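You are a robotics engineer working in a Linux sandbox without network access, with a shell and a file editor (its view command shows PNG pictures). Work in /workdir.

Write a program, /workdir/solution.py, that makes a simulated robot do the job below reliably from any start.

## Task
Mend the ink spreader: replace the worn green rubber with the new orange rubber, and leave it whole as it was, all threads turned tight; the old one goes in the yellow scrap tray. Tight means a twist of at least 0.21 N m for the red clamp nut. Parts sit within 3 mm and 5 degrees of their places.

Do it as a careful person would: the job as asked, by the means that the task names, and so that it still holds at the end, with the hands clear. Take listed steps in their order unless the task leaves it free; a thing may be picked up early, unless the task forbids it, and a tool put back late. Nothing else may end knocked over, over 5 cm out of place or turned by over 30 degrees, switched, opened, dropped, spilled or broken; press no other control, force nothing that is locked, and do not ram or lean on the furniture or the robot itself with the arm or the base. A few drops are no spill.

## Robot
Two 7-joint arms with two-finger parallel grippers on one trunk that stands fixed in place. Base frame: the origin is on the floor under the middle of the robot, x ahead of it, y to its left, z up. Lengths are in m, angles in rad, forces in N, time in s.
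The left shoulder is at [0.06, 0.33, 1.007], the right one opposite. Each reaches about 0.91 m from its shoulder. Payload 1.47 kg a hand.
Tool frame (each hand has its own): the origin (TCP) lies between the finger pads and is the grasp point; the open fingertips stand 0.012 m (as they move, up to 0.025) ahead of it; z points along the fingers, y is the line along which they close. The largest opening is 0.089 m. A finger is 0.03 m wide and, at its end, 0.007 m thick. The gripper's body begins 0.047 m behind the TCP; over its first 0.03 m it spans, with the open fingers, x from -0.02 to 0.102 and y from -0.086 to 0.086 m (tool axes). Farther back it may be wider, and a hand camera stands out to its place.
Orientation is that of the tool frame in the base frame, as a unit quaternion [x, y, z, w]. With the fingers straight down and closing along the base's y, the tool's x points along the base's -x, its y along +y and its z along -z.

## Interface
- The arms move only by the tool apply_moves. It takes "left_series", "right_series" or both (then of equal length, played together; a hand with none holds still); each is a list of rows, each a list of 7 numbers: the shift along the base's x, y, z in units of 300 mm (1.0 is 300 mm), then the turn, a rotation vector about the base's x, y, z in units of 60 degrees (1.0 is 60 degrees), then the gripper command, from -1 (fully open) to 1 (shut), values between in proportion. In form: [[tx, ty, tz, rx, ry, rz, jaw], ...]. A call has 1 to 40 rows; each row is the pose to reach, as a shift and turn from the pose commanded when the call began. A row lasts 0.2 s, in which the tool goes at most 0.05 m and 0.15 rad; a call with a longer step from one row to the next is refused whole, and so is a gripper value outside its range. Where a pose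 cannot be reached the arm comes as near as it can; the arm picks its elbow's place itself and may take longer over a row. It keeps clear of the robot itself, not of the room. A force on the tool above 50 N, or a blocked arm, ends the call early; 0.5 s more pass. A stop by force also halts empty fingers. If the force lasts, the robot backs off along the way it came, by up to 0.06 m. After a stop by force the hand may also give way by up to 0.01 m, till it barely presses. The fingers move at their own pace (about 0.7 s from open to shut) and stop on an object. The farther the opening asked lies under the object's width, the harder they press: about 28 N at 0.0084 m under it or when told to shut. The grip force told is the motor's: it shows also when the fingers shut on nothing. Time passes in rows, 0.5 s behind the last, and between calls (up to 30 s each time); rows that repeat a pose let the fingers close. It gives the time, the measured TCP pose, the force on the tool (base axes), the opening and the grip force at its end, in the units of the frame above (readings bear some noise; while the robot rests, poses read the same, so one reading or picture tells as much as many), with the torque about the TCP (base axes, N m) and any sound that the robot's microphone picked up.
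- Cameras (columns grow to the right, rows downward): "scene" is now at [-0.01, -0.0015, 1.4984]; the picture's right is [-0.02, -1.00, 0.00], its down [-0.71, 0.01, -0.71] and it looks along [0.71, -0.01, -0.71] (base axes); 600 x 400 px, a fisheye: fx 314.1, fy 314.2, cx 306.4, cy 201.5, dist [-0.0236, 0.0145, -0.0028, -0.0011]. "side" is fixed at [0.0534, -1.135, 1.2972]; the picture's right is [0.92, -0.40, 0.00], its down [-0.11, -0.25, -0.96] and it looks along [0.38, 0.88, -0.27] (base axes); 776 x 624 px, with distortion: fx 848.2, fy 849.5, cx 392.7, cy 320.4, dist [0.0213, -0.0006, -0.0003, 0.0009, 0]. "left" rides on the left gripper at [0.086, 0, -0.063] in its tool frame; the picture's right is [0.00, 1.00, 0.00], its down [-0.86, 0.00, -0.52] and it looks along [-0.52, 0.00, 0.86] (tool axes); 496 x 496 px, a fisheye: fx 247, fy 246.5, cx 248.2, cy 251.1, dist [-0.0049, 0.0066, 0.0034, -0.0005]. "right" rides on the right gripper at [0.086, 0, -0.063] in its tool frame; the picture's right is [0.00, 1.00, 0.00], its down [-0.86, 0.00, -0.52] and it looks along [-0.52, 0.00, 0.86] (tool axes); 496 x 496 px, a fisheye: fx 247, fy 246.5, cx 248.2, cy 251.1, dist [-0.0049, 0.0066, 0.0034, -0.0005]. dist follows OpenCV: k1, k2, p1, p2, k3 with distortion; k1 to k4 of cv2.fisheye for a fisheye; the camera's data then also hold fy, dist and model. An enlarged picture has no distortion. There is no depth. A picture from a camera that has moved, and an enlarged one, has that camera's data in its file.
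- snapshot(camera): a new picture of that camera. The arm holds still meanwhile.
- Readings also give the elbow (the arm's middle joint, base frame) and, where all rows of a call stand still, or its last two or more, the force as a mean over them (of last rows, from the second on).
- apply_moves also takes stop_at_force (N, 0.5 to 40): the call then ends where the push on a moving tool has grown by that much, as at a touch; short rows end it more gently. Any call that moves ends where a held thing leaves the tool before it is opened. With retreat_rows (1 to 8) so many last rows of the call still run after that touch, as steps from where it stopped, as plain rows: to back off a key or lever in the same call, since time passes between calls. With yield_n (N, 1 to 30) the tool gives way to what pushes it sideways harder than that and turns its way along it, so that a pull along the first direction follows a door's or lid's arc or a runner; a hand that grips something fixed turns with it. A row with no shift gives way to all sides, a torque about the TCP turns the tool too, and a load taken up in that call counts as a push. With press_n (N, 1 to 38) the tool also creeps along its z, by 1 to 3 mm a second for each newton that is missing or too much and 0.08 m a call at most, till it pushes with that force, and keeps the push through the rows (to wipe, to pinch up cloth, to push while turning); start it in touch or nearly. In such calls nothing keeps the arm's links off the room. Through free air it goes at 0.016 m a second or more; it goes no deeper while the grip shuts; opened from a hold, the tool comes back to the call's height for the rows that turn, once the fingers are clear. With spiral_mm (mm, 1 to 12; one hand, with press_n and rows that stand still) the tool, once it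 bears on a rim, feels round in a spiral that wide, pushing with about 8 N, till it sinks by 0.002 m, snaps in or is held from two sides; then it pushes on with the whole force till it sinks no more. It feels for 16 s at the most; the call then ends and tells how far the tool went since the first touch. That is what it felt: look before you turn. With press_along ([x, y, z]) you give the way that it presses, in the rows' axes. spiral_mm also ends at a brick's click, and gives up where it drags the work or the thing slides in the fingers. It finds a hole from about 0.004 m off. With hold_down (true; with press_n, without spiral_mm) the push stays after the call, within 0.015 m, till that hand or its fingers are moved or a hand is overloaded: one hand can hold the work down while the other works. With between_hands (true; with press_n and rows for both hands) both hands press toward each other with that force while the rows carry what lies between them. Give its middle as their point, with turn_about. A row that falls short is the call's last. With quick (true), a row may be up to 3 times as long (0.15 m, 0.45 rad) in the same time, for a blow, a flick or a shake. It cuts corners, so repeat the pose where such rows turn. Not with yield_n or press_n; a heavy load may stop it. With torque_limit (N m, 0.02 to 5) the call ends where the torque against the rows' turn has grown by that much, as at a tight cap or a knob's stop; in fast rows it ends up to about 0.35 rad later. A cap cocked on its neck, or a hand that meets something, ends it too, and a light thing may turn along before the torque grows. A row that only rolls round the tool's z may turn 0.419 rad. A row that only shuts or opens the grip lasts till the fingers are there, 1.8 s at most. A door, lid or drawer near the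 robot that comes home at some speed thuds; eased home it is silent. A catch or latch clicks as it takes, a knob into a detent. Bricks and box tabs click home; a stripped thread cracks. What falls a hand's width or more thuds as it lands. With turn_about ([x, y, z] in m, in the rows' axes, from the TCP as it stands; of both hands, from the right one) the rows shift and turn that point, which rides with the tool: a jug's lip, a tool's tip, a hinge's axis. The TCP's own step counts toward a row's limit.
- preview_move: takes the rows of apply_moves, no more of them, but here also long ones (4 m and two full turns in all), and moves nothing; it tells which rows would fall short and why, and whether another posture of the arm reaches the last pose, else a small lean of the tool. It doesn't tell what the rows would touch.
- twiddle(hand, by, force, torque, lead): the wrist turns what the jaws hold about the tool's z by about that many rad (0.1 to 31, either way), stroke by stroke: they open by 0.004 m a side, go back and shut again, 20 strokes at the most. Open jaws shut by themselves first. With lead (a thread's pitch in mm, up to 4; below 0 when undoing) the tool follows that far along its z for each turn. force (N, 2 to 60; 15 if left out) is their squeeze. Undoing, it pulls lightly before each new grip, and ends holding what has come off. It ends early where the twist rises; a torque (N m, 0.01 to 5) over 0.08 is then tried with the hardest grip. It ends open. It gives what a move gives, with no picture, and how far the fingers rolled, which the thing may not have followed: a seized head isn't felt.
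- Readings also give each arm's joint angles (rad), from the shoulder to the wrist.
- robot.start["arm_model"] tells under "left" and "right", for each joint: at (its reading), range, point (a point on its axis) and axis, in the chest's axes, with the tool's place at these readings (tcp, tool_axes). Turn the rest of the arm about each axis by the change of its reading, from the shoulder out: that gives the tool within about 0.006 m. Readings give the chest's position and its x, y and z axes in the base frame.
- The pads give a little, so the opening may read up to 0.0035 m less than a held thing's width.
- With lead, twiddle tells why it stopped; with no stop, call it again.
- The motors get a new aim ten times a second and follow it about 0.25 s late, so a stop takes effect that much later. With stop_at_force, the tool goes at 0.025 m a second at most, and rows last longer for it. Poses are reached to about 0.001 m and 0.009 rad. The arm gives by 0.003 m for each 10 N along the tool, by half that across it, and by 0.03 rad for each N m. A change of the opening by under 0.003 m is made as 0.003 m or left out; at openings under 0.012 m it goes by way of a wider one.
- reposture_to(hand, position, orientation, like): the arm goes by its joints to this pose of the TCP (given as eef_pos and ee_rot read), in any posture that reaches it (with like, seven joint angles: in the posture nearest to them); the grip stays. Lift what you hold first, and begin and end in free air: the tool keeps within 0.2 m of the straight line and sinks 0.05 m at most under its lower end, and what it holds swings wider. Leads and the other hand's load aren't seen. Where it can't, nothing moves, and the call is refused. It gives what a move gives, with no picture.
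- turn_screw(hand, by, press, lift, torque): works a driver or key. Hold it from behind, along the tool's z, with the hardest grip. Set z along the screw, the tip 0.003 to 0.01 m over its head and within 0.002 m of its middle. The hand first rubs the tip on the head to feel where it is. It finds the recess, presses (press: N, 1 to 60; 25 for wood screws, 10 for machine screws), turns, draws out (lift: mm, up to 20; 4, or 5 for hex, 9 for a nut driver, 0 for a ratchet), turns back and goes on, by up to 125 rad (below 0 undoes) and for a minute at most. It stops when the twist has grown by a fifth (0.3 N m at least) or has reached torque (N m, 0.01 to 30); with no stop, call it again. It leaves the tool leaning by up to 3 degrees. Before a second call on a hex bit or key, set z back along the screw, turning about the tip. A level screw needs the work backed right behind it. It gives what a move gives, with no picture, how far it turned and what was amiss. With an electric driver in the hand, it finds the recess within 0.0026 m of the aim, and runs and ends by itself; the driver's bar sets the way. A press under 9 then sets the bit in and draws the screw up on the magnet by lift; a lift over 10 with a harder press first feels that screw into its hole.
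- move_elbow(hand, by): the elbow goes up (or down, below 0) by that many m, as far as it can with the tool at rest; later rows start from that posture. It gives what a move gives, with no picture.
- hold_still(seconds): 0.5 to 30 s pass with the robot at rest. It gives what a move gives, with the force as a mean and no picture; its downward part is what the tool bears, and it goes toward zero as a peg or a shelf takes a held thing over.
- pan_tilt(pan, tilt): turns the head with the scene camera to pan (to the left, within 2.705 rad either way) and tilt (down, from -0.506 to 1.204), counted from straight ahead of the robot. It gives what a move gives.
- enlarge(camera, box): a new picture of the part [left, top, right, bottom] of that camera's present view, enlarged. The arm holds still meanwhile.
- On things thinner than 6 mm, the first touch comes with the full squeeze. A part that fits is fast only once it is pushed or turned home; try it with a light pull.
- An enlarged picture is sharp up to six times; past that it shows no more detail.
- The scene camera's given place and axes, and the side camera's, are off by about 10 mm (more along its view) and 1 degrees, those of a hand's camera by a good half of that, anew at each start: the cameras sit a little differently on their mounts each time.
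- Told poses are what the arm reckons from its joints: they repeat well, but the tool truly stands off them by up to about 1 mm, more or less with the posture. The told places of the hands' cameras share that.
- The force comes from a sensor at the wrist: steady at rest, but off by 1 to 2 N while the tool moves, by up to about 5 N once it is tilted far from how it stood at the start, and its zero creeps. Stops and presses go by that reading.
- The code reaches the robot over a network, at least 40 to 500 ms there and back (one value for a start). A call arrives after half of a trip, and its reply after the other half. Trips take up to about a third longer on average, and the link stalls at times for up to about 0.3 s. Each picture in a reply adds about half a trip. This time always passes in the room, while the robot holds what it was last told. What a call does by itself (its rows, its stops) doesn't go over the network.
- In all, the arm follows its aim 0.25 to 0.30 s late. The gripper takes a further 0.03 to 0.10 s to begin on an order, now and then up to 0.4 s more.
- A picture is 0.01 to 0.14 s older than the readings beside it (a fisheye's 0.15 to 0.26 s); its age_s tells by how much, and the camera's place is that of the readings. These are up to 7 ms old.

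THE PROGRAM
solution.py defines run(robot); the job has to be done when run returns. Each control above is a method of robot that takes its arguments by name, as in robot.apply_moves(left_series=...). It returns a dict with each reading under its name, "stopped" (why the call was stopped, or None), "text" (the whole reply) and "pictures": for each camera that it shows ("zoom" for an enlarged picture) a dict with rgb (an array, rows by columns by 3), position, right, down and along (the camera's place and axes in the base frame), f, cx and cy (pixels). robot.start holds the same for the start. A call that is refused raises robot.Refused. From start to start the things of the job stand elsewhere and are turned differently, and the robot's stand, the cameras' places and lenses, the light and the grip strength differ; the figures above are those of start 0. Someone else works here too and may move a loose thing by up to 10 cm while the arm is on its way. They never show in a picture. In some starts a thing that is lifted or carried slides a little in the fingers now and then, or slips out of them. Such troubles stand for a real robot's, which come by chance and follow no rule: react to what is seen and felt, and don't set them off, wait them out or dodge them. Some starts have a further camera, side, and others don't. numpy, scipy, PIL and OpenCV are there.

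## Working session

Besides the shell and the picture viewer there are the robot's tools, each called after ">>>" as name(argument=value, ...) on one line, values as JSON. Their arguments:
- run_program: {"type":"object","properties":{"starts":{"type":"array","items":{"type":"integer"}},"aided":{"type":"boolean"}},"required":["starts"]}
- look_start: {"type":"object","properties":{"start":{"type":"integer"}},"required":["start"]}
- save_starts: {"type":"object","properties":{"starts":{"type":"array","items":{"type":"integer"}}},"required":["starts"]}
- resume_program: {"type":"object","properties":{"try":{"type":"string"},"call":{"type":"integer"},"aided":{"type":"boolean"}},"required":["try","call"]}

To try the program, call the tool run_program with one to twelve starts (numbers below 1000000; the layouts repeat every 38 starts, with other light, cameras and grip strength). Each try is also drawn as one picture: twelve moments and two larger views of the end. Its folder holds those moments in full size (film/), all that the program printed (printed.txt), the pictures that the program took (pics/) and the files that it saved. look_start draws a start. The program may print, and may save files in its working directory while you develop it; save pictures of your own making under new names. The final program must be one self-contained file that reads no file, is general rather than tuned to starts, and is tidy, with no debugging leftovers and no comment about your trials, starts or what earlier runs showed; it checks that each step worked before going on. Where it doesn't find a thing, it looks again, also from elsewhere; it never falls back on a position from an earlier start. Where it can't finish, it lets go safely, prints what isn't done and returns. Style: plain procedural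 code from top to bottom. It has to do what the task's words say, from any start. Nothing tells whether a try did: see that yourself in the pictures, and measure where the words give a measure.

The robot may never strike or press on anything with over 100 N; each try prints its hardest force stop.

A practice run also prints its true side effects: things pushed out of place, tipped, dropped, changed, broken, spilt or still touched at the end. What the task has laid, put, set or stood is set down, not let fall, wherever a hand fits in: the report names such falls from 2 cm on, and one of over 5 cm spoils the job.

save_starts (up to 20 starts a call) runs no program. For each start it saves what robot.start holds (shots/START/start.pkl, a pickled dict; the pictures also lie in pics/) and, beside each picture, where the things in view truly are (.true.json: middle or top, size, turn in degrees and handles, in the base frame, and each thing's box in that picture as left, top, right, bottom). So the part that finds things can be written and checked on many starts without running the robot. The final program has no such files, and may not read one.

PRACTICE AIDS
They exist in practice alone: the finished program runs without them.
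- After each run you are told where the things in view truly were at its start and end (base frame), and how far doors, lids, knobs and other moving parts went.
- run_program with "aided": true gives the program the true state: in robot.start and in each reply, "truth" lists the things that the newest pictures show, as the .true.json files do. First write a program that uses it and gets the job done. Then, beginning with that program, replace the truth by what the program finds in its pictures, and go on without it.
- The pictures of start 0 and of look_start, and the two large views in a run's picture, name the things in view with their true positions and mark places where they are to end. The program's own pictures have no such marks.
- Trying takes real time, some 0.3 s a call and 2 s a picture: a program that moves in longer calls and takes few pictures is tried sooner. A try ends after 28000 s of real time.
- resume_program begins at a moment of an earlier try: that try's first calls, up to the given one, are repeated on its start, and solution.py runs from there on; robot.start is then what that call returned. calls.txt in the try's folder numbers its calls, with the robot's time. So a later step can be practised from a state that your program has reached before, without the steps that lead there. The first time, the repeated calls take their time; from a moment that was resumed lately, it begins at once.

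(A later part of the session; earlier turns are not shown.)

View /workdir/viz/r1014.png

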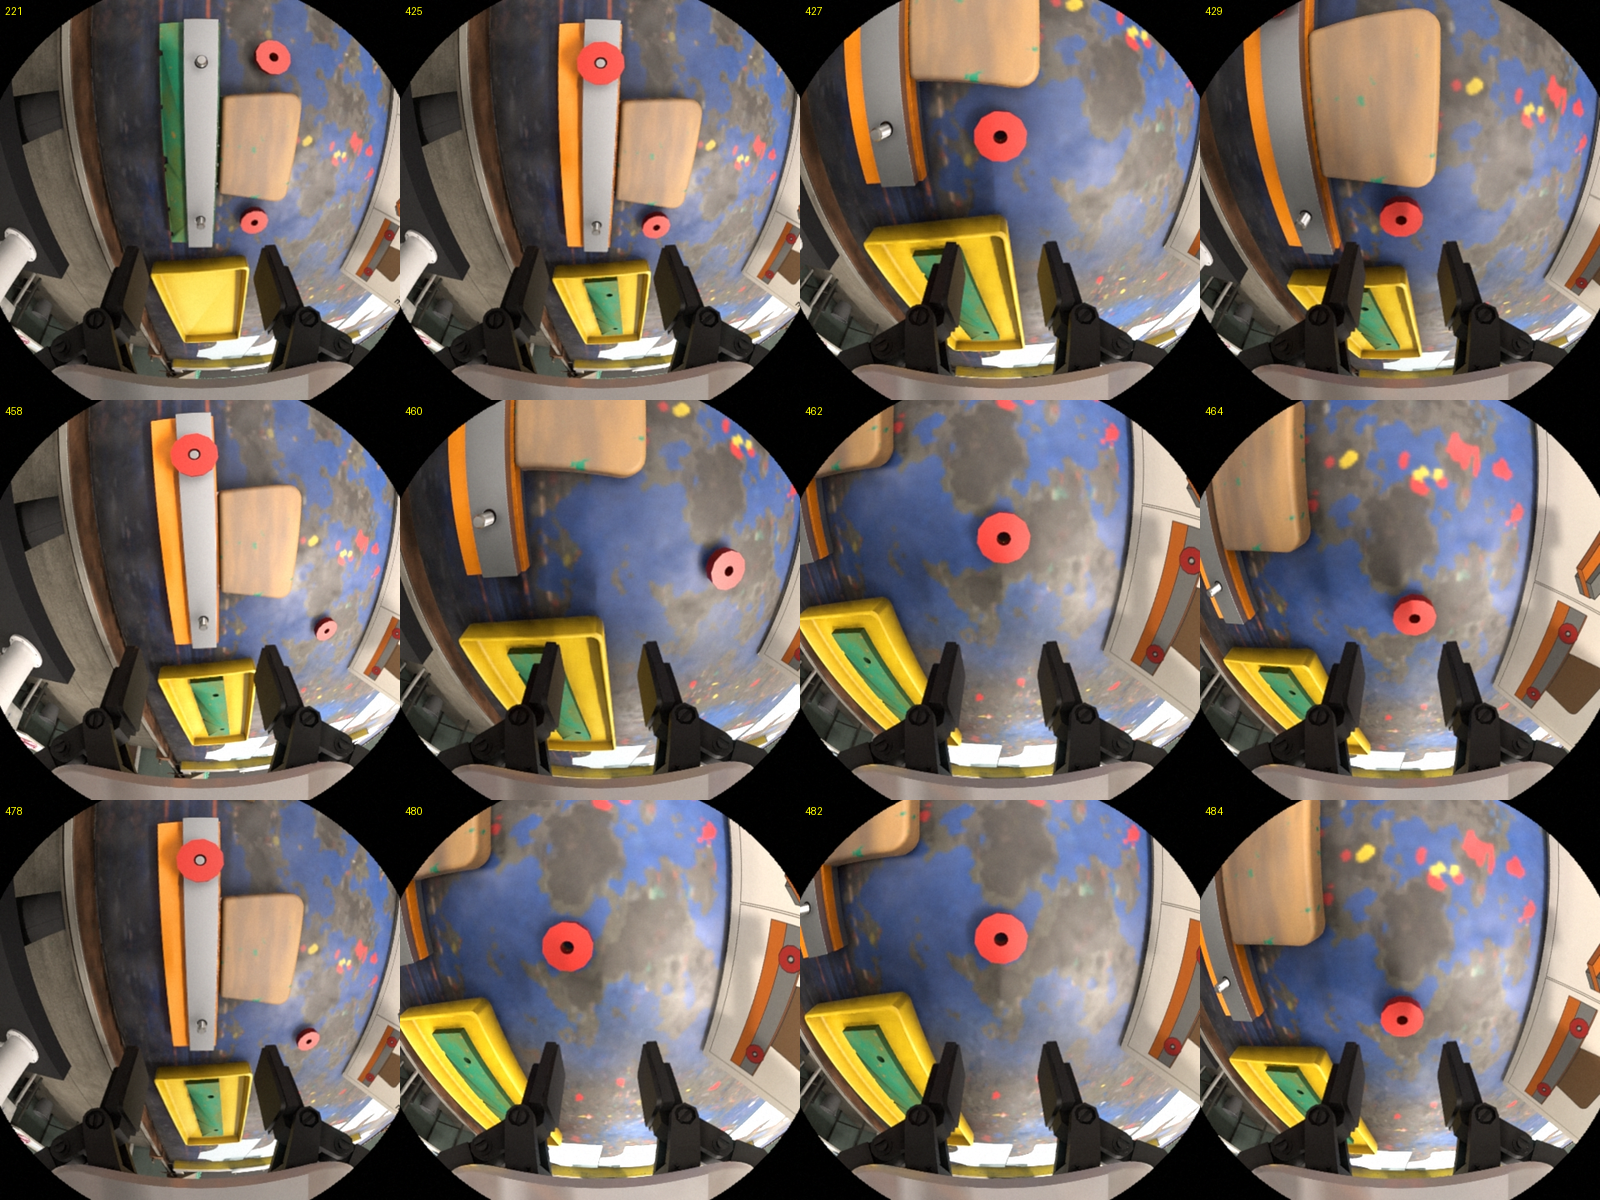

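>>> run_program(starts=[1024,1025,1026,1027,1028,1029,1030,1031,1032,1033,1034,1035])

```text
start 1024: the program ran to its end; ended at 883 s after 554 calls; force stops 0; side effects: none; picture: runs/039_start1024/film.png
truly, at the start (base frame, m): spreader holder middle [0.591, -0.018, 0.868], turned -71.0 degrees; new orange rubber middle [0.554, 0.281, 0.87], turned -94.0 degrees; clamp bar middle [0.556, -0.03, 0.871], turned -71.0 degrees; red clamp nut middle [0.532, 0.038, 0.881], turned -71.0 degrees; red clamp nut middle [0.58, -0.098, 0.881], turned -71.0 degrees; worn green rubber middle [0.548, -0.033, 0.862], turned -71.0 degrees; scrap top [0.552, -0.3, 0.854], turned -90.0 degrees; yellow scrap tray middle [0.552, -0.3, 0.862], turned -90.0 degrees; rubber stock board middle [0.554, 0.281, 0.858], turned -94.0 degrees
truly, at the end (base frame, m): spreader holder middle [0.588, -0.022, 0.868], turned -72.0 degrees; new orange rubber middle [0.546, -0.035, 0.862], turned -72.0 degrees; clamp bar middle [0.554, -0.033, 0.871], turned -72.0 degrees; red clamp nut middle [0.532, 0.036, 0.881], turned 170.0 degrees; red clamp nut middle [0.576, -0.101, 0.881], turned -49.0 degrees; worn green rubber middle [0.552, -0.302, 0.858], turned -90.0 degrees; scrap top [0.552, -0.3, 0.854], turned -90.0 degrees; yellow scrap tray middle [0.552, -0.3, 0.862], turned -90.0 degrees; rubber stock board middle [0.554, 0.281, 0.858], turned -94.0 degrees; first near wing screw middle [0.388, -0.646, 0.875], turned to 0.0 degrees (shut 0.0, open 180.0); first near register stop middle [0.392, -0.646, 0.843], slid to 0.0 (shut -0.04, open 0.04); front panel of the first station middle [0.627, -0.632, 0.85], its own corners [[0.588, -0.475, 0.85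], [0.584, -0.775, 0.85], [0.69, -0.799, 0.85], [0.702, -0.481, 0.85]], 100% lying open; small squeegee middle [0.737, 0.62, 0.884], turned -90.0 degrees
truly, parts that move: first near wing screw turns from 0 (shut) to 180 (open) degrees: 0 at the start, 0 to 0 on the way, 0 at the end; first near register stop slides from -40 (shut) to 40 (open) mm: 0 at the start, 0 to 0 on the way, 0 at the end
Trouble: the left nut does not sit in the middle of the fingers.
The left nut resists with 0.44 N m.
The right nut resists with 0.38 N m.
The left nut resists with 0.36 N m.
The spreader is mended.

start 1025: the program ran to its end; ended at 791 s after 534 calls; force stops 0; side effects: none; picture: runs/039_start1025/film.png
truly, at the start (base frame, m): spreader holder middle [0.572, -0.008, 0.868], turned -119.0 degrees; new orange rubber middle [0.535, 0.29, 0.87], turned -97.0 degrees; clamp bar middle [0.54, 0.01, 0.871], turned -119.0 degrees; red clamp nut middle [0.574, 0.073, 0.881], turned -119.0 degrees; red clamp nut middle [0.505, -0.053, 0.881], turned -119.0 degrees; worn green rubber middle [0.532, 0.014, 0.862], turned -119.0 degrees; scrap top [0.57, -0.286, 0.854], turned -89.0 degrees; rubber stock board middle [0.535, 0.29, 0.858], turned -97.0 degrees; yellow scrap tray middle [0.57, -0.286, 0.862], turned -89.0 degrees
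truly, at the end (base frame, m): spreader holder middle [0.57, -0.007, 0.868], turned -121.0 degrees; new orange rubber middle [0.531, 0.016, 0.862], turned -121.0 degrees; clamp bar middle [0.539, 0.012, 0.871], turned -121.0 degrees; red clamp nut middle [0.577, 0.073, 0.881], turned 65.0 degrees; red clamp nut middle [0.502, -0.049, 0.881], turned -167.0 degrees; worn green rubber middle [0.571, -0.288, 0.858], turned -88.0 degrees; scrap top [0.57, -0.286, 0.854], turned -89.0 degrees; rubber stock board middle [0.535, 0.29, 0.858], turned -97.0 degrees; yellow scrap tray middle [0.57, -0.286, 0.862], turned -89.0 degrees; first near wing screw middle [0.388, -0.646, 0.875], turned to 0.0 degrees (shut 0.0, open 180.0); first near register stop middle [0.392, -0.646, 0.843], slid to 0.0 (shut -0.04, open 0.04); front panel of the first station middle [0.627, -0.632, 0.85], its own corners [[0.588, -0.475, 0.85], [0.584, -0.775, 0.85], [0.69, -0.799, 0.85], [0.702, -0.481, 0.85]], 100% lying open; small squeegee middle [0.737, 0.62, 0.884], turned -90.0 degrees
truly, parts that move: first near wing screw turns from 0 (shut) to 180 (open) degrees: 0 at the start, 0 to 0 on the way, 0 at the end; first near register stop slides from -40 (shut) to 40 (open) mm: 0 at the start, 0 to 0 on the way, 0 at the end
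The left nut resists with 0.41 N m.
The right nut resists with 0.38 N m.
The left nut resists with 0.41 N m.
The spreader is mended.

start 1026: the program ran to its end; ended at 976 s after 562 calls; force stops 0; side effects: none; picture: runs/039_start1026/film.png
truly, at the start (base frame, m): spreader holder middle [0.624, -0.012, 0.868], turned -73.0 degrees; new orange rubber middle [0.542, 0.289, 0.87], turned -84.0 degrees; clamp bar middle [0.589, -0.022, 0.871], turned -73.0 degrees; red clamp nut middle [0.568, 0.047, 0.881], turned -73.0 degrees; red clamp nut middle [0.61, -0.091, 0.881], turned -73.0 degrees; worn green rubber middle [0.58, -0.025, 0.862], turned -73.0 degrees; scrap top [0.552, -0.3, 0.854], turned -90.0 degrees; yellow scrap tray middle [0.552, -0.3, 0.862], turned -90.0 degrees; rubber stock board middle [0.542, 0.289, 0.858], turned -84.0 degrees
truly, at the end (base frame, m): spreader holder middle [0.622, -0.01, 0.868], turned -72.0 degrees; new orange rubber middle [0.579, -0.024, 0.862], turned -72.0 degrees; clamp bar middle [0.587, -0.021, 0.871], turned -72.0 degrees; red clamp nut middle [0.565, 0.047, 0.881], turned 170.0 degrees; red clamp nut middle [0.61, -0.09, 0.881], turned -53.0 degrees; worn green rubber middle [0.549, -0.299, 0.858], turned -90.0 degrees; scrap top [0.552, -0.3, 0.854], turned -90.0 degrees; yellow scrap tray middle [0.552, -0.3, 0.862], turned -90.0 degrees; rubber stock board middle [0.542, 0.289, 0.858], turned -84.0 degrees; first near wing screw middle [0.388, -0.646, 0.875], turned to 0.0 degrees (shut 0.0, open 180.0); first near register stop middle [0.392, -0.646, 0.843], slid to 0.0 (shut -0.04, open 0.04); front panel of the first station middle [0.627, -0.632, 0.85], its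 own corners [[0.588, -0.475, 0.85], [0.584, -0.775, 0.85], [0.69, -0.799, 0.85], [0.702, -0.481, 0.85]], 100% lying open; small squeegee middle [0.737, 0.62, 0.884], turned -90.0 degrees
truly, parts that move: first near wing screw turns from 0 (shut) to 180 (open) degrees: 0 at the start, 0 to 0 on the way, 0 at the end; first near register stop slides from -40 (shut) to 40 (open) mm: 0 at the start, 0 to 0 on the way, 0 at the end
Trouble: the left nut does not sit in the middle of the fingers.
The left nut resists with 0.43 N m.
The right nut resists with 0.35 N m.
The left nut resists with 0.36 N m.
The spreader is mended.

start 1027: the program ran to its end; ended at 874 s after 571 calls; force stops 0; side effects: none; picture: runs/039_start1027/film.png
truly, at the start (base frame, m): spreader holder middle [0.657, 0.029, 0.868], turned -121.0 degrees; new orange rubber middle [0.612, 0.339, 0.87], turned -103.0 degrees; clamp bar middle [0.626, 0.047, 0.871], turned -121.0 degrees; red clamp nut middle [0.662, 0.109, 0.881], turned -121.0 degrees; red clamp nut middle [0.589, -0.015, 0.881], turned -121.0 degrees; worn green rubber middle [0.618, 0.052, 0.862], turned -121.0 degrees; scrap top [0.602, -0.25, 0.854], turned -90.0 degrees; rubber stock board middle [0.612, 0.339, 0.858], turned -103.0 degrees; yellow scrap tray middle [0.602, -0.25, 0.862], turned -90.0 degrees
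truly, at the end (base frame, m): spreader holder middle [0.657, 0.028, 0.868], turned -121.0 degrees; new orange rubber middle [0.618, 0.051, 0.862], turned -120.0 degrees; clamp bar middle [0.626, 0.047, 0.871], turned -120.0 degrees; red clamp nut middle [0.663, 0.109, 0.881], turned 67.0 degrees; red clamp nut middle [0.589, -0.015, 0.881], turned -130.0 degrees; worn green rubber middle [0.601, -0.251, 0.858], turned -91.0 degrees; scrap top [0.602, -0.25, 0.854], turned -90.0 degrees; rubber stock board middle [0.612, 0.339, 0.858], turned -103.0 degrees; yellow scrap tray middle [0.602, -0.25, 0.862], turned -90.0 degrees; first near wing screw middle [0.438, -0.596, 0.875], turned to 0.0 degrees (shut 0.0, open 180.0); first near register stop middle [0.442, -0.596, 0.843], slid to 0.0 (shut -0.04, open 0.04); front panel of the first station middle [0.677, -0.582, 0.85], its own corners [[0.638, -0.425, 0.85], [0.634, -0.725, 0.85], [0.74, -0.749, 0.85], [0.752, -0.431, 0.85]], 100% lying open
truly, parts that move: first near wing screw turns from 0 (shut) to 180 (open) degrees: 0 at the start, 0 to 0 on the way, 0 at the end; first near register stop slides from -40 (shut) to 40 (open) mm: 0 at the start, 0 to 0 on the way, 0 at the end
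The left nut resists with 0.33 N m.
The right nut resists with 0.36 N m.
The left nut resists with 0.38 N m.
The spreader is mended.

start 1028: the program ran to its end; ended at 896 s after 533 calls; force stops 0; side effects: none; picture: runs/039_start1028/film.png
truly, at the start (base frame, m): spreader holder middle [0.612, 0.074, 0.868], turned -97.0 degrees; new orange rubber middle [0.594, 0.377, 0.87], turned -108.0 degrees; clamp bar middle [0.576, 0.078, 0.871], turned -97.0 degrees; red clamp nut middle [0.585, 0.15, 0.881], turned -97.0 degrees; red clamp nut middle [0.567, 0.007, 0.881], turned -97.0 degrees; worn green rubber middle [0.567, 0.08, 0.862], turned -97.0 degrees; scrap top [0.602, -0.2, 0.854], turned -90.0 degrees; yellow scrap tray middle [0.602, -0.2, 0.862], turned -90.0 degrees; rubber stock board middle [0.594, 0.377, 0.858], turned -108.0 degrees
truly, at the end (base frame, m): spreader holder middle [0.609, 0.072, 0.868], turned -98.0 degrees; new orange rubber middle [0.564, 0.08, 0.862], turned -99.0 degrees; clamp bar middle [0.574, 0.078, 0.871], turned -99.0 degrees; red clamp nut middle [0.583, 0.149, 0.881], turned 98.0 degrees; red clamp nut middle [0.562, 0.006, 0.881], turned -121.0 degrees; worn green rubber middle [0.6, -0.203, 0.858], turned -90.0 degrees; scrap top [0.602, -0.2, 0.854], turned -90.0 degrees; rubber stock board middle [0.594, 0.377, 0.858], turned -108.0 degrees; first near wing screw middle [0.438, -0.546, 0.875], turned to 0.0 degrees (shut 0.0, open 180.0); first near register stop middle [0.442, -0.546, 0.843], slid to 0.0 (shut -0.04, open 0.04); yellow scrap tray middle [0.602, -0.2, 0.862], turned -90.0 degrees; front panel of the first station middle [0.677, -0.532, 0.85], its own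 corners [[0.638, -0.375, 0.85], [0.634, -0.675, 0.85], [0.74, -0.699, 0.85], [0.752, -0.381, 0.85]], 100% lying open
truly, parts that move: first near wing screw turns from 0 (shut) to 180 (open) degrees: 0 at the start, 0 to 0 on the way, 0 at the end; first near register stop slides from -40 (shut) to 40 (open) mm: 0 at the start, 0 to 0 on the way, 0 at the end
The left nut resists with 0.44 N m.
The right nut resists with 0.40 N m.
The left nut resists with 0.37 N m.
The spreader is mended.

start 1029: the program ran to its end; ended at 863 s after 564 calls; force stops 0; side effects: none; picture: runs/039_start1029/film.png
truly, at the start (base frame, m): spreader holder middle [0.689, 0.04, 0.868], turned -121.0 degrees; new orange rubber middle [0.603, 0.332, 0.87], turned -85.0 degrees; clamp bar middle [0.658, 0.058, 0.871], turned -121.0 degrees; red clamp nut middle [0.695, 0.12, 0.881], turned -121.0 degrees; red clamp nut middle [0.621, -0.003, 0.881], turned -121.0 degrees; worn green rubber middle [0.65, 0.063, 0.862], turned -121.0 degrees; scrap top [0.602, -0.25, 0.854], turned -90.0 degrees; yellow scrap tray middle [0.602, -0.25, 0.862], turned -90.0 degrees; rubber stock board middle [0.603, 0.332, 0.858], turned -85.0 degrees
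truly, at the end (base frame, m): spreader holder middle [0.689, 0.04, 0.868], turned -121.0 degrees; new orange rubber middle [0.65, 0.062, 0.862], turned -121.0 degrees; clamp bar middle [0.657, 0.058, 0.871], turned -121.0 degrees; red clamp nut middle [0.695, 0.12, 0.881], turned 79.0 degrees; red clamp nut middle [0.62, -0.003, 0.881], turned -142.0 degrees; worn green rubber middle [0.599, -0.253, 0.858], turned -90.0 degrees; scrap top [0.602, -0.25, 0.854], turned -90.0 degrees; rubber stock board middle [0.603, 0.332, 0.858], turned -85.0 degrees; yellow scrap tray middle [0.602, -0.25, 0.862], turned -90.0 degrees; first near wing screw middle [0.438, -0.596, 0.875], turned to 0.0 degrees (shut 0.0, open 180.0); first near register stop middle [0.443, -0.596, 0.843], slid to 0.0 (shut -0.04, open 0.04); front panel of the first station middle [0.677, -0.582, 0.85], its own corners [[0.638, -0.424, 0.85], [0.634, -0.725, 0.85], [0.74, -0.749, 0.85], [0.752, -0.43, 0.85]], 100% lying open
truly, parts that move: first near wing screw turns from 0 (shut) to 180 (open) degrees: 0 at the start, 0 to 0 on the way, 0 at the end; first near register stop slides from -40 (shut) to 40 (open) mm: 0 at the start, 0 to 0 on the way, 0 at the end
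Trouble: the worn rubber came to rest on something else.
The left nut resists with 0.45 N m.
The right nut resists with 0.38 N m.
The left nut resists with 0.37 N m.
The spreader is mended.

start 1030: the program ran to its end; ended at 784 s after 530 calls; force stops 0; side effects: none; picture: runs/039_start1030/film.png
truly, at the start (base frame, m): spreader holder middle [0.588, -0.109, 0.868], turned -100.0 degrees; new orange rubber middle [0.562, 0.191, 0.87], turned -94.0 degrees; clamp bar middle [0.552, -0.102, 0.871], turned -100.0 degrees; red clamp nut middle [0.564, -0.031, 0.881], turned -100.0 degrees; red clamp nut middle [0.54, -0.173, 0.881], turned -100.0 degrees; worn green rubber middle [0.543, -0.101, 0.862], turned -100.0 degrees; scrap top [0.547, -0.393, 0.854], turned -94.0 degrees; yellow scrap tray middle [0.547, -0.393, 0.862], turned -94.0 degrees; rubber stock board middle [0.562, 0.191, 0.858], turned -94.0 degrees
truly, at the end (base frame, m): spreader holder middle [0.582, -0.109, 0.868], turned -103.0 degrees; new orange rubber middle [0.537, -0.098, 0.862], turned -102.0 degrees; clamp bar middle [0.546, -0.101, 0.871], turned -102.0 degrees; red clamp nut middle [0.562, -0.03, 0.881], turned 116.0 degrees; red clamp nut middle [0.53, -0.171, 0.881], turned -118.0 degrees; worn green rubber middle [0.545, -0.395, 0.858], turned -95.0 degrees; scrap top [0.548, -0.393, 0.854], turned -94.0 degrees; yellow scrap tray middle [0.548, -0.393, 0.862], turned -94.0 degrees; rubber stock board middle [0.562, 0.191, 0.858], turned -94.0 degrees; small squeegee middle [0.737, 0.52, 0.884], turned -90.0 degrees; first near wing screw middle [0.388, -0.746, 0.875], turned to 0.0 degrees (shut 0.0, open 180.0); first near register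 stop middle [0.392, -0.746, 0.843], slid to 0.0 (shut -0.04, open 0.04); front panel of the first station middle [0.627, -0.732, 0.85], its own corners [[0.588, -0.575, 0.85], [0.584, -0.875, 0.85], [0.69, -0.899, 0.85], [0.702, -0.581, 0.85]], 100% lying open
truly, parts that move: first near wing screw turns from 0 (shut) to 180 (open) degrees: 0 at the start, 0 to 0 on the way, 0 at the end; first near register stop slides from -40 (shut) to 40 (open) mm: 0 at the start, 0 to 0 on the way, 0 at the end
The left nut resists with 0.41 N m.
The right nut resists with 0.41 N m.
The left nut resists with 0.46 N m.
The spreader is mended.

start 1031: the program ran to its end; ended at 1015 s after 533 calls; force stops 0; side effects: none; picture: runs/039_start1031/film.png
truly, at the start (base frame, m): spreader holder middle [0.554, -0.066, 0.868], turned -103.0 degrees; new orange rubber middle [0.552, 0.229, 0.87], turned -90.0 degrees; clamp bar middle [0.519, -0.057, 0.871], turned -103.0 degrees; red clamp nut middle [0.536, 0.013, 0.881], turned -103.0 degrees; red clamp nut middle [0.502, -0.127, 0.881], turned -103.0 degrees; worn green rubber middle [0.51, -0.055, 0.862], turned -103.0 degrees; scrap top [0.557, -0.347, 0.854], turned -85.0 degrees; yellow scrap tray middle [0.557, -0.347, 0.862], turned -85.0 degrees; rubber stock board middle [0.552, 0.229, 0.858], turned -90.0 degrees
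truly, at the end (base frame, m): spreader holder middle [0.552, -0.066, 0.868], turned -105.0 degrees; new orange rubber middle [0.509, -0.055, 0.862], turned -105.0 degrees; clamp bar middle [0.516, -0.057, 0.871], turned -105.0 degrees; red clamp nut middle [0.535, 0.013, 0.881], turned 107.0 degrees; red clamp nut middle [0.499, -0.126, 0.881], turned -122.0 degrees; worn green rubber middle [0.557, -0.348, 0.858], turned -85.0 degrees; scrap top [0.557, -0.347, 0.854], turned -85.0 degrees; yellow scrap tray middle [0.557, -0.347, 0.862], turned -85.0 degrees; rubber stock board middle [0.552, 0.229, 0.858], turned -90.0 degrees; first near wing screw middle [0.388, -0.696, 0.875], turned to 0.0 degrees (shut 0.0, open 180.0); first near register stop middle [0.392, -0.696, 0.843], slid to 0.0 (shut -0.04, open 0.04); small squeegee middle [0.737, 0.57, 0.884], turned -90.0 degrees; front panel of the first station middle [0.627, -0.682, 0.85], its own corners [[0.588, -0.525, 0.85], [0.584, -0.825, 0.85], [0.69, -0.849, 0.85], [0.702, -0.531, 0.85]], 100% lying open
truly, parts that move: first near wing screw turns from 0 (shut) to 180 (open) degrees: 0 at the start, 0 to 0 on the way, 0 at the end; first near register stop slides from -40 (shut) to 40 (open) mm: 0 at the start, 0 to 0 on the way, 0 at the end
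The left nut resists with 0.36 N m.
The right nut resists with 0.34 N m.
The left nut resists with 0.43 N m.
The spreader is mended.

start 1032: the program ran to its end; ended at 918 s after 540 calls; force stops 0; side effects: none; picture: runs/039_start1032/film.png
truly, at the start (base frame, m): spreader holder middle [0.57, -0.005, 0.868], turned -87.0 degrees; new orange rubber middle [0.542, 0.271, 0.87], turned -88.0 degrees; clamp bar middle [0.533, -0.007, 0.871], turned -87.0 degrees; red clamp nut middle [0.529, 0.065, 0.881], turned -87.0 degrees; red clamp nut middle [0.538, -0.079, 0.881], turned -87.0 degrees; worn green rubber middle [0.524, -0.007, 0.862], turned -87.0 degrees; scrap top [0.57, -0.3, 0.854], turned -107.0 degrees; rubber stock board middle [0.542, 0.271, 0.858], turned -88.0 degrees; yellow scrap tray middle [0.57, -0.3, 0.862], turned -107.0 degrees
truly, at the end (base frame, m): spreader holder middle [0.566, -0.002, 0.868], turned -87.0 degrees; new orange rubber middle [0.521, -0.004, 0.862], turned -87.0 degrees; clamp bar middle [0.53, -0.004, 0.871], turned -87.0 degrees; red clamp nut middle [0.526, 0.068, 0.881], turned 141.0 degrees; red clamp nut middle [0.533, -0.076, 0.881], turned -86.0 degrees; worn green rubber middle [0.568, -0.301, 0.858], turned -107.0 degrees; scrap top [0.57, -0.3, 0.854], turned -107.0 degrees; rubber stock board middle [0.542, 0.271, 0.858], turned -88.0 degrees; yellow scrap tray middle [0.57, -0.3, 0.862], turned -107.0 degrees; first near wing screw middle [0.388, -0.646, 0.875], turned to 0.0 degrees (shut 0.0, open 180.0); first near register stop middle [0.392, -0.646, 0.843], slid to 0.0 (shut -0.04, open 0.04); front panel of the first station middle [0.627, -0.632, 0.85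], its own corners [[0.588, -0.475, 0.85], [0.584, -0.775, 0.85], [0.69, -0.799, 0.85], [0.702, -0.481, 0.85]], 100% lying open; small squeegee middle [0.737, 0.62, 0.884], turned -90.0 degrees
truly, parts that move: first near wing screw turns from 0 (shut) to 180 (open) degrees: 0 at the start, 0 to 0 on the way, 0 at the end; first near register stop slides from -40 (shut) to 40 (open) mm: 0 at the start, 0 to 0 on the way, 0 at the end
The left nut resists with 0.33 N m.
The right nut resists with 0.41 N m.
The left nut resists with 0.35 N m.
The spreader is mended.

start 1033: the program ran to its end; ended at 936 s after 541 calls; force stops 0; side effects: none; picture: runs/039_start1033/film.png
truly, at the start (base frame, m): spreader holder middle [0.632, -0.099, 0.868], turned -62.0 degrees; new orange rubber middle [0.565, 0.192, 0.87], turned -78.0 degrees; clamp bar middle [0.6, -0.116, 0.871], turned -62.0 degrees; red clamp nut middle [0.566, -0.053, 0.881], turned -62.0 degrees; red clamp nut middle [0.634, -0.18, 0.881], turned -62.0 degrees; worn green rubber middle [0.592, -0.12, 0.862], turned -62.0 degrees; scrap top [0.54, -0.395, 0.854], turned -92.0 degrees; yellow scrap tray middle [0.54, -0.395, 0.862], turned -92.0 degrees; rubber stock board middle [0.565, 0.192, 0.858], turned -78.0 degrees
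truly, at the end (base frame, m): spreader holder middle [0.628, -0.106, 0.868], turned -67.0 degrees; new orange rubber middle [0.586, -0.124, 0.862], turned -67.0 degrees; clamp bar middle [0.595, -0.12, 0.871], turned -67.0 degrees; red clamp nut middle [0.566, -0.054, 0.881], turned -174.0 degrees; red clamp nut middle [0.623, -0.186, 0.881], turned -25.0 degrees; worn green rubber middle [0.54, -0.397, 0.858], turned -93.0 degrees; scrap top [0.54, -0.395, 0.854], turned -92.0 degrees; yellow scrap tray middle [0.54, -0.395, 0.862], turned -92.0 degrees; rubber stock board middle [0.565, 0.192, 0.858], turned -78.0 degrees; small squeegee middle [0.737, 0.52, 0.884], turned -90.0 degrees; first near wing screw middle [0.388, -0.746, 0.875], turned to 0.0 degrees (shut 0.0, open 180.0); first near register stop middle [0.392, -0.746, 0.843], slid to 0.0 (shut -0.04, open 0.04); front panel of the first station middle [0.627, -0.732, 0.85], its own corners [[0.588, -0.575, 0.85], [0.584, -0.875, 0.85], [0.69, -0.899, 0.85], [0.702, -0.581, 0.85]], 100% lying open
truly, parts that move: first near wing screw turns from 0 (shut) to 180 (open) degrees: 0 at the start, 0 to 0 on the way, 0 at the end; first near register stop slides from -40 (shut) to 40 (open) mm: 0 at the start, 0 to 0 on the way, 0 at the end
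The left nut resists with 0.41 N m.
The right nut resists with 0.33 N m.
The left nut resists with 0.40 N m.
The spreader is mended.

start 1034: the program ran to its end; ended at 1055 s after 586 calls; force stops 0; side effects: none; picture: runs/039_start1034/film.png
truly, at the start (base frame, m): spreader holder middle [0.699, -0.09, 0.868], turned -95.0 degrees; new orange rubber middle [0.667, 0.182, 0.87], turned -81.0 degrees; clamp bar middle [0.663, -0.087, 0.871], turned -95.0 degrees; red clamp nut middle [0.669, -0.015, 0.881], turned -95.0 degrees; red clamp nut middle [0.656, -0.158, 0.881], turned -95.0 degrees; worn green rubber middle [0.654, -0.086, 0.862], turned -95.0 degrees; scrap top [0.662, -0.392, 0.854], turned -93.0 degrees; yellow scrap tray middle [0.662, -0.392, 0.862], turned -93.0 degrees; rubber stock board middle [0.667, 0.182, 0.858], turned -81.0 degrees
truly, at the end (base frame, m): spreader holder middle [0.698, -0.09, 0.868], turned -95.0 degrees; new orange rubber middle [0.654, -0.086, 0.862], turned -95.0 degrees; clamp bar middle [0.662, -0.087, 0.871], turned -95.0 degrees; red clamp nut middle [0.669, -0.015, 0.881], turned 133.0 degrees; red clamp nut middle [0.655, -0.158, 0.881], turned -93.0 degrees; worn green rubber middle [0.662, -0.393, 0.858], turned -93.0 degrees; scrap top [0.662, -0.392, 0.854], turned -93.0 degrees; yellow scrap tray middle [0.662, -0.392, 0.862], turned -93.0 degrees; rubber stock board middle [0.668, 0.182, 0.858], turned -81.0 degrees; first near wing screw middle [0.488, -0.746, 0.875], turned to 0.0 degrees (shut 0.0, open 180.0); first near register stop middle [0.492, -0.746, 0.843], slid to 0.0 (shut -0.04, open 0.04)
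truly, parts that move: first near wing screw turns from 0 (shut) to 180 (open) degrees: 0 at the start, 0 to 0 on the way, 0 at the end; first near register stop slides from -40 (shut) to 40 (open) mm: 0 at the start, 0 to 0 on the way, 0 at the end
Trouble: the left nut lay out of reach.
The left nut resists with 0.38 N m.
The right nut resists with 0.33 N m.
The left nut resists with 0.49 N m.
The spreader is mended.

start 1035: the program ran to its end; ended at 920 s after 543 calls; force stops 0; side effects: none; picture: runs/039_start1035/film.png
truly, at the start (base frame, m): spreader holder middle [0.625, -0.025, 0.868], turned -81.0 degrees; new orange rubber middle [0.591, 0.28, 0.87], turned -86.0 degrees; clamp bar middle [0.589, -0.031, 0.871], turned -81.0 degrees; red clamp nut middle [0.578, 0.04, 0.881], turned -81.0 degrees; red clamp nut middle [0.601, -0.102, 0.881], turned -81.0 degrees; worn green rubber middle [0.58, -0.033, 0.862], turned -81.0 degrees; scrap top [0.602, -0.3, 0.854], turned -90.0 degrees; yellow scrap tray middle [0.602, -0.3, 0.862], turned -90.0 degrees; rubber stock board middle [0.591, 0.28, 0.858], turned -86.0 degrees
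truly, at the end (base frame, m): spreader holder middle [0.623, -0.025, 0.868], turned -82.0 degrees; new orange rubber middle [0.579, -0.031, 0.862], turned -82.0 degrees; clamp bar middle [0.587, -0.03, 0.871], turned -82.0 degrees; red clamp nut middle [0.577, 0.042, 0.881], turned 140.0 degrees; red clamp nut middle [0.597, -0.101, 0.881], turned -80.0 degrees; worn green rubber middle [0.603, -0.301, 0.858], turned -90.0 degrees; scrap top [0.602, -0.3, 0.854], turned -90.0 degrees; rubber stock board middle [0.591, 0.28, 0.858], turned -86.0 degrees; yellow scrap tray middle [0.602, -0.3, 0.862], turned -90.0 degrees; first near wing screw middle [0.438, -0.646, 0.875], turned to 0.0 degrees (shut 0.0, open 180.0); first near register stop middle [0.442, -0.646, 0.843], slid to 0.0 (shut -0.04, open 0.04); front panel of the first station middle [0.677, -0.632, 0.85], its own corners [[0.638, -0.475, 0.85], [0.634, -0.775, 0.85], [0.74, -0.799, 0.85], [0.752, -0.481, 0.85]], 100% lying open
truly, parts that move: first near wing screw turns from 0 (shut) to 180 (open) degrees: 0 at the start, 0 to 0 on the way, 0 at the end; first near register stop slides from -40 (shut) to 40 (open) mm: 0 at the start, 0 to 0 on the way, 0 at the end
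The left nut resists with 0.33 N m.
The right nut resists with 0.50 N m.
The left nut resists with 0.40 N m.
The spreader is mended.
```

```bash
cd /workdir && cmp solution.py solution_038.py && cmp solution.py runs/039_start1035/solution.py && echo same && grep -nE "note\(|open\(|truth|pickle|FUZZ" solution.py; cat runs/038_start*/printed.txt runs/039_start*/printed.txt | grep -E "Trouble|mended|Not done" | sort | uniq -c; cat runs/038_start*/printed.txt runs/039_start*/printed.txt | grep -oE "0\.[0-9]+ N m" | sort | sed -n '1p;$p'; grep -l Trouble runs/038_start*/printed.txt runs/039_start*/printed.txt | wc -l
```

```text
same
     24 The spreader is mended.
      3 Trouble: the clamp bar slipped from the fingers.
      2 Trouble: the left nut does not sit in the middle of the fingers.
      1 Trouble: the left nut lay out of reach.
      1 Trouble: the right nut cannot be gripped.
      1 Trouble: the right nut lay out of reach.
      1 Trouble: the worn rubber came to rest on something else.
      1 Trouble: the worn rubber slipped from the fingers.
0.33 N m
0.50 N m
9
```

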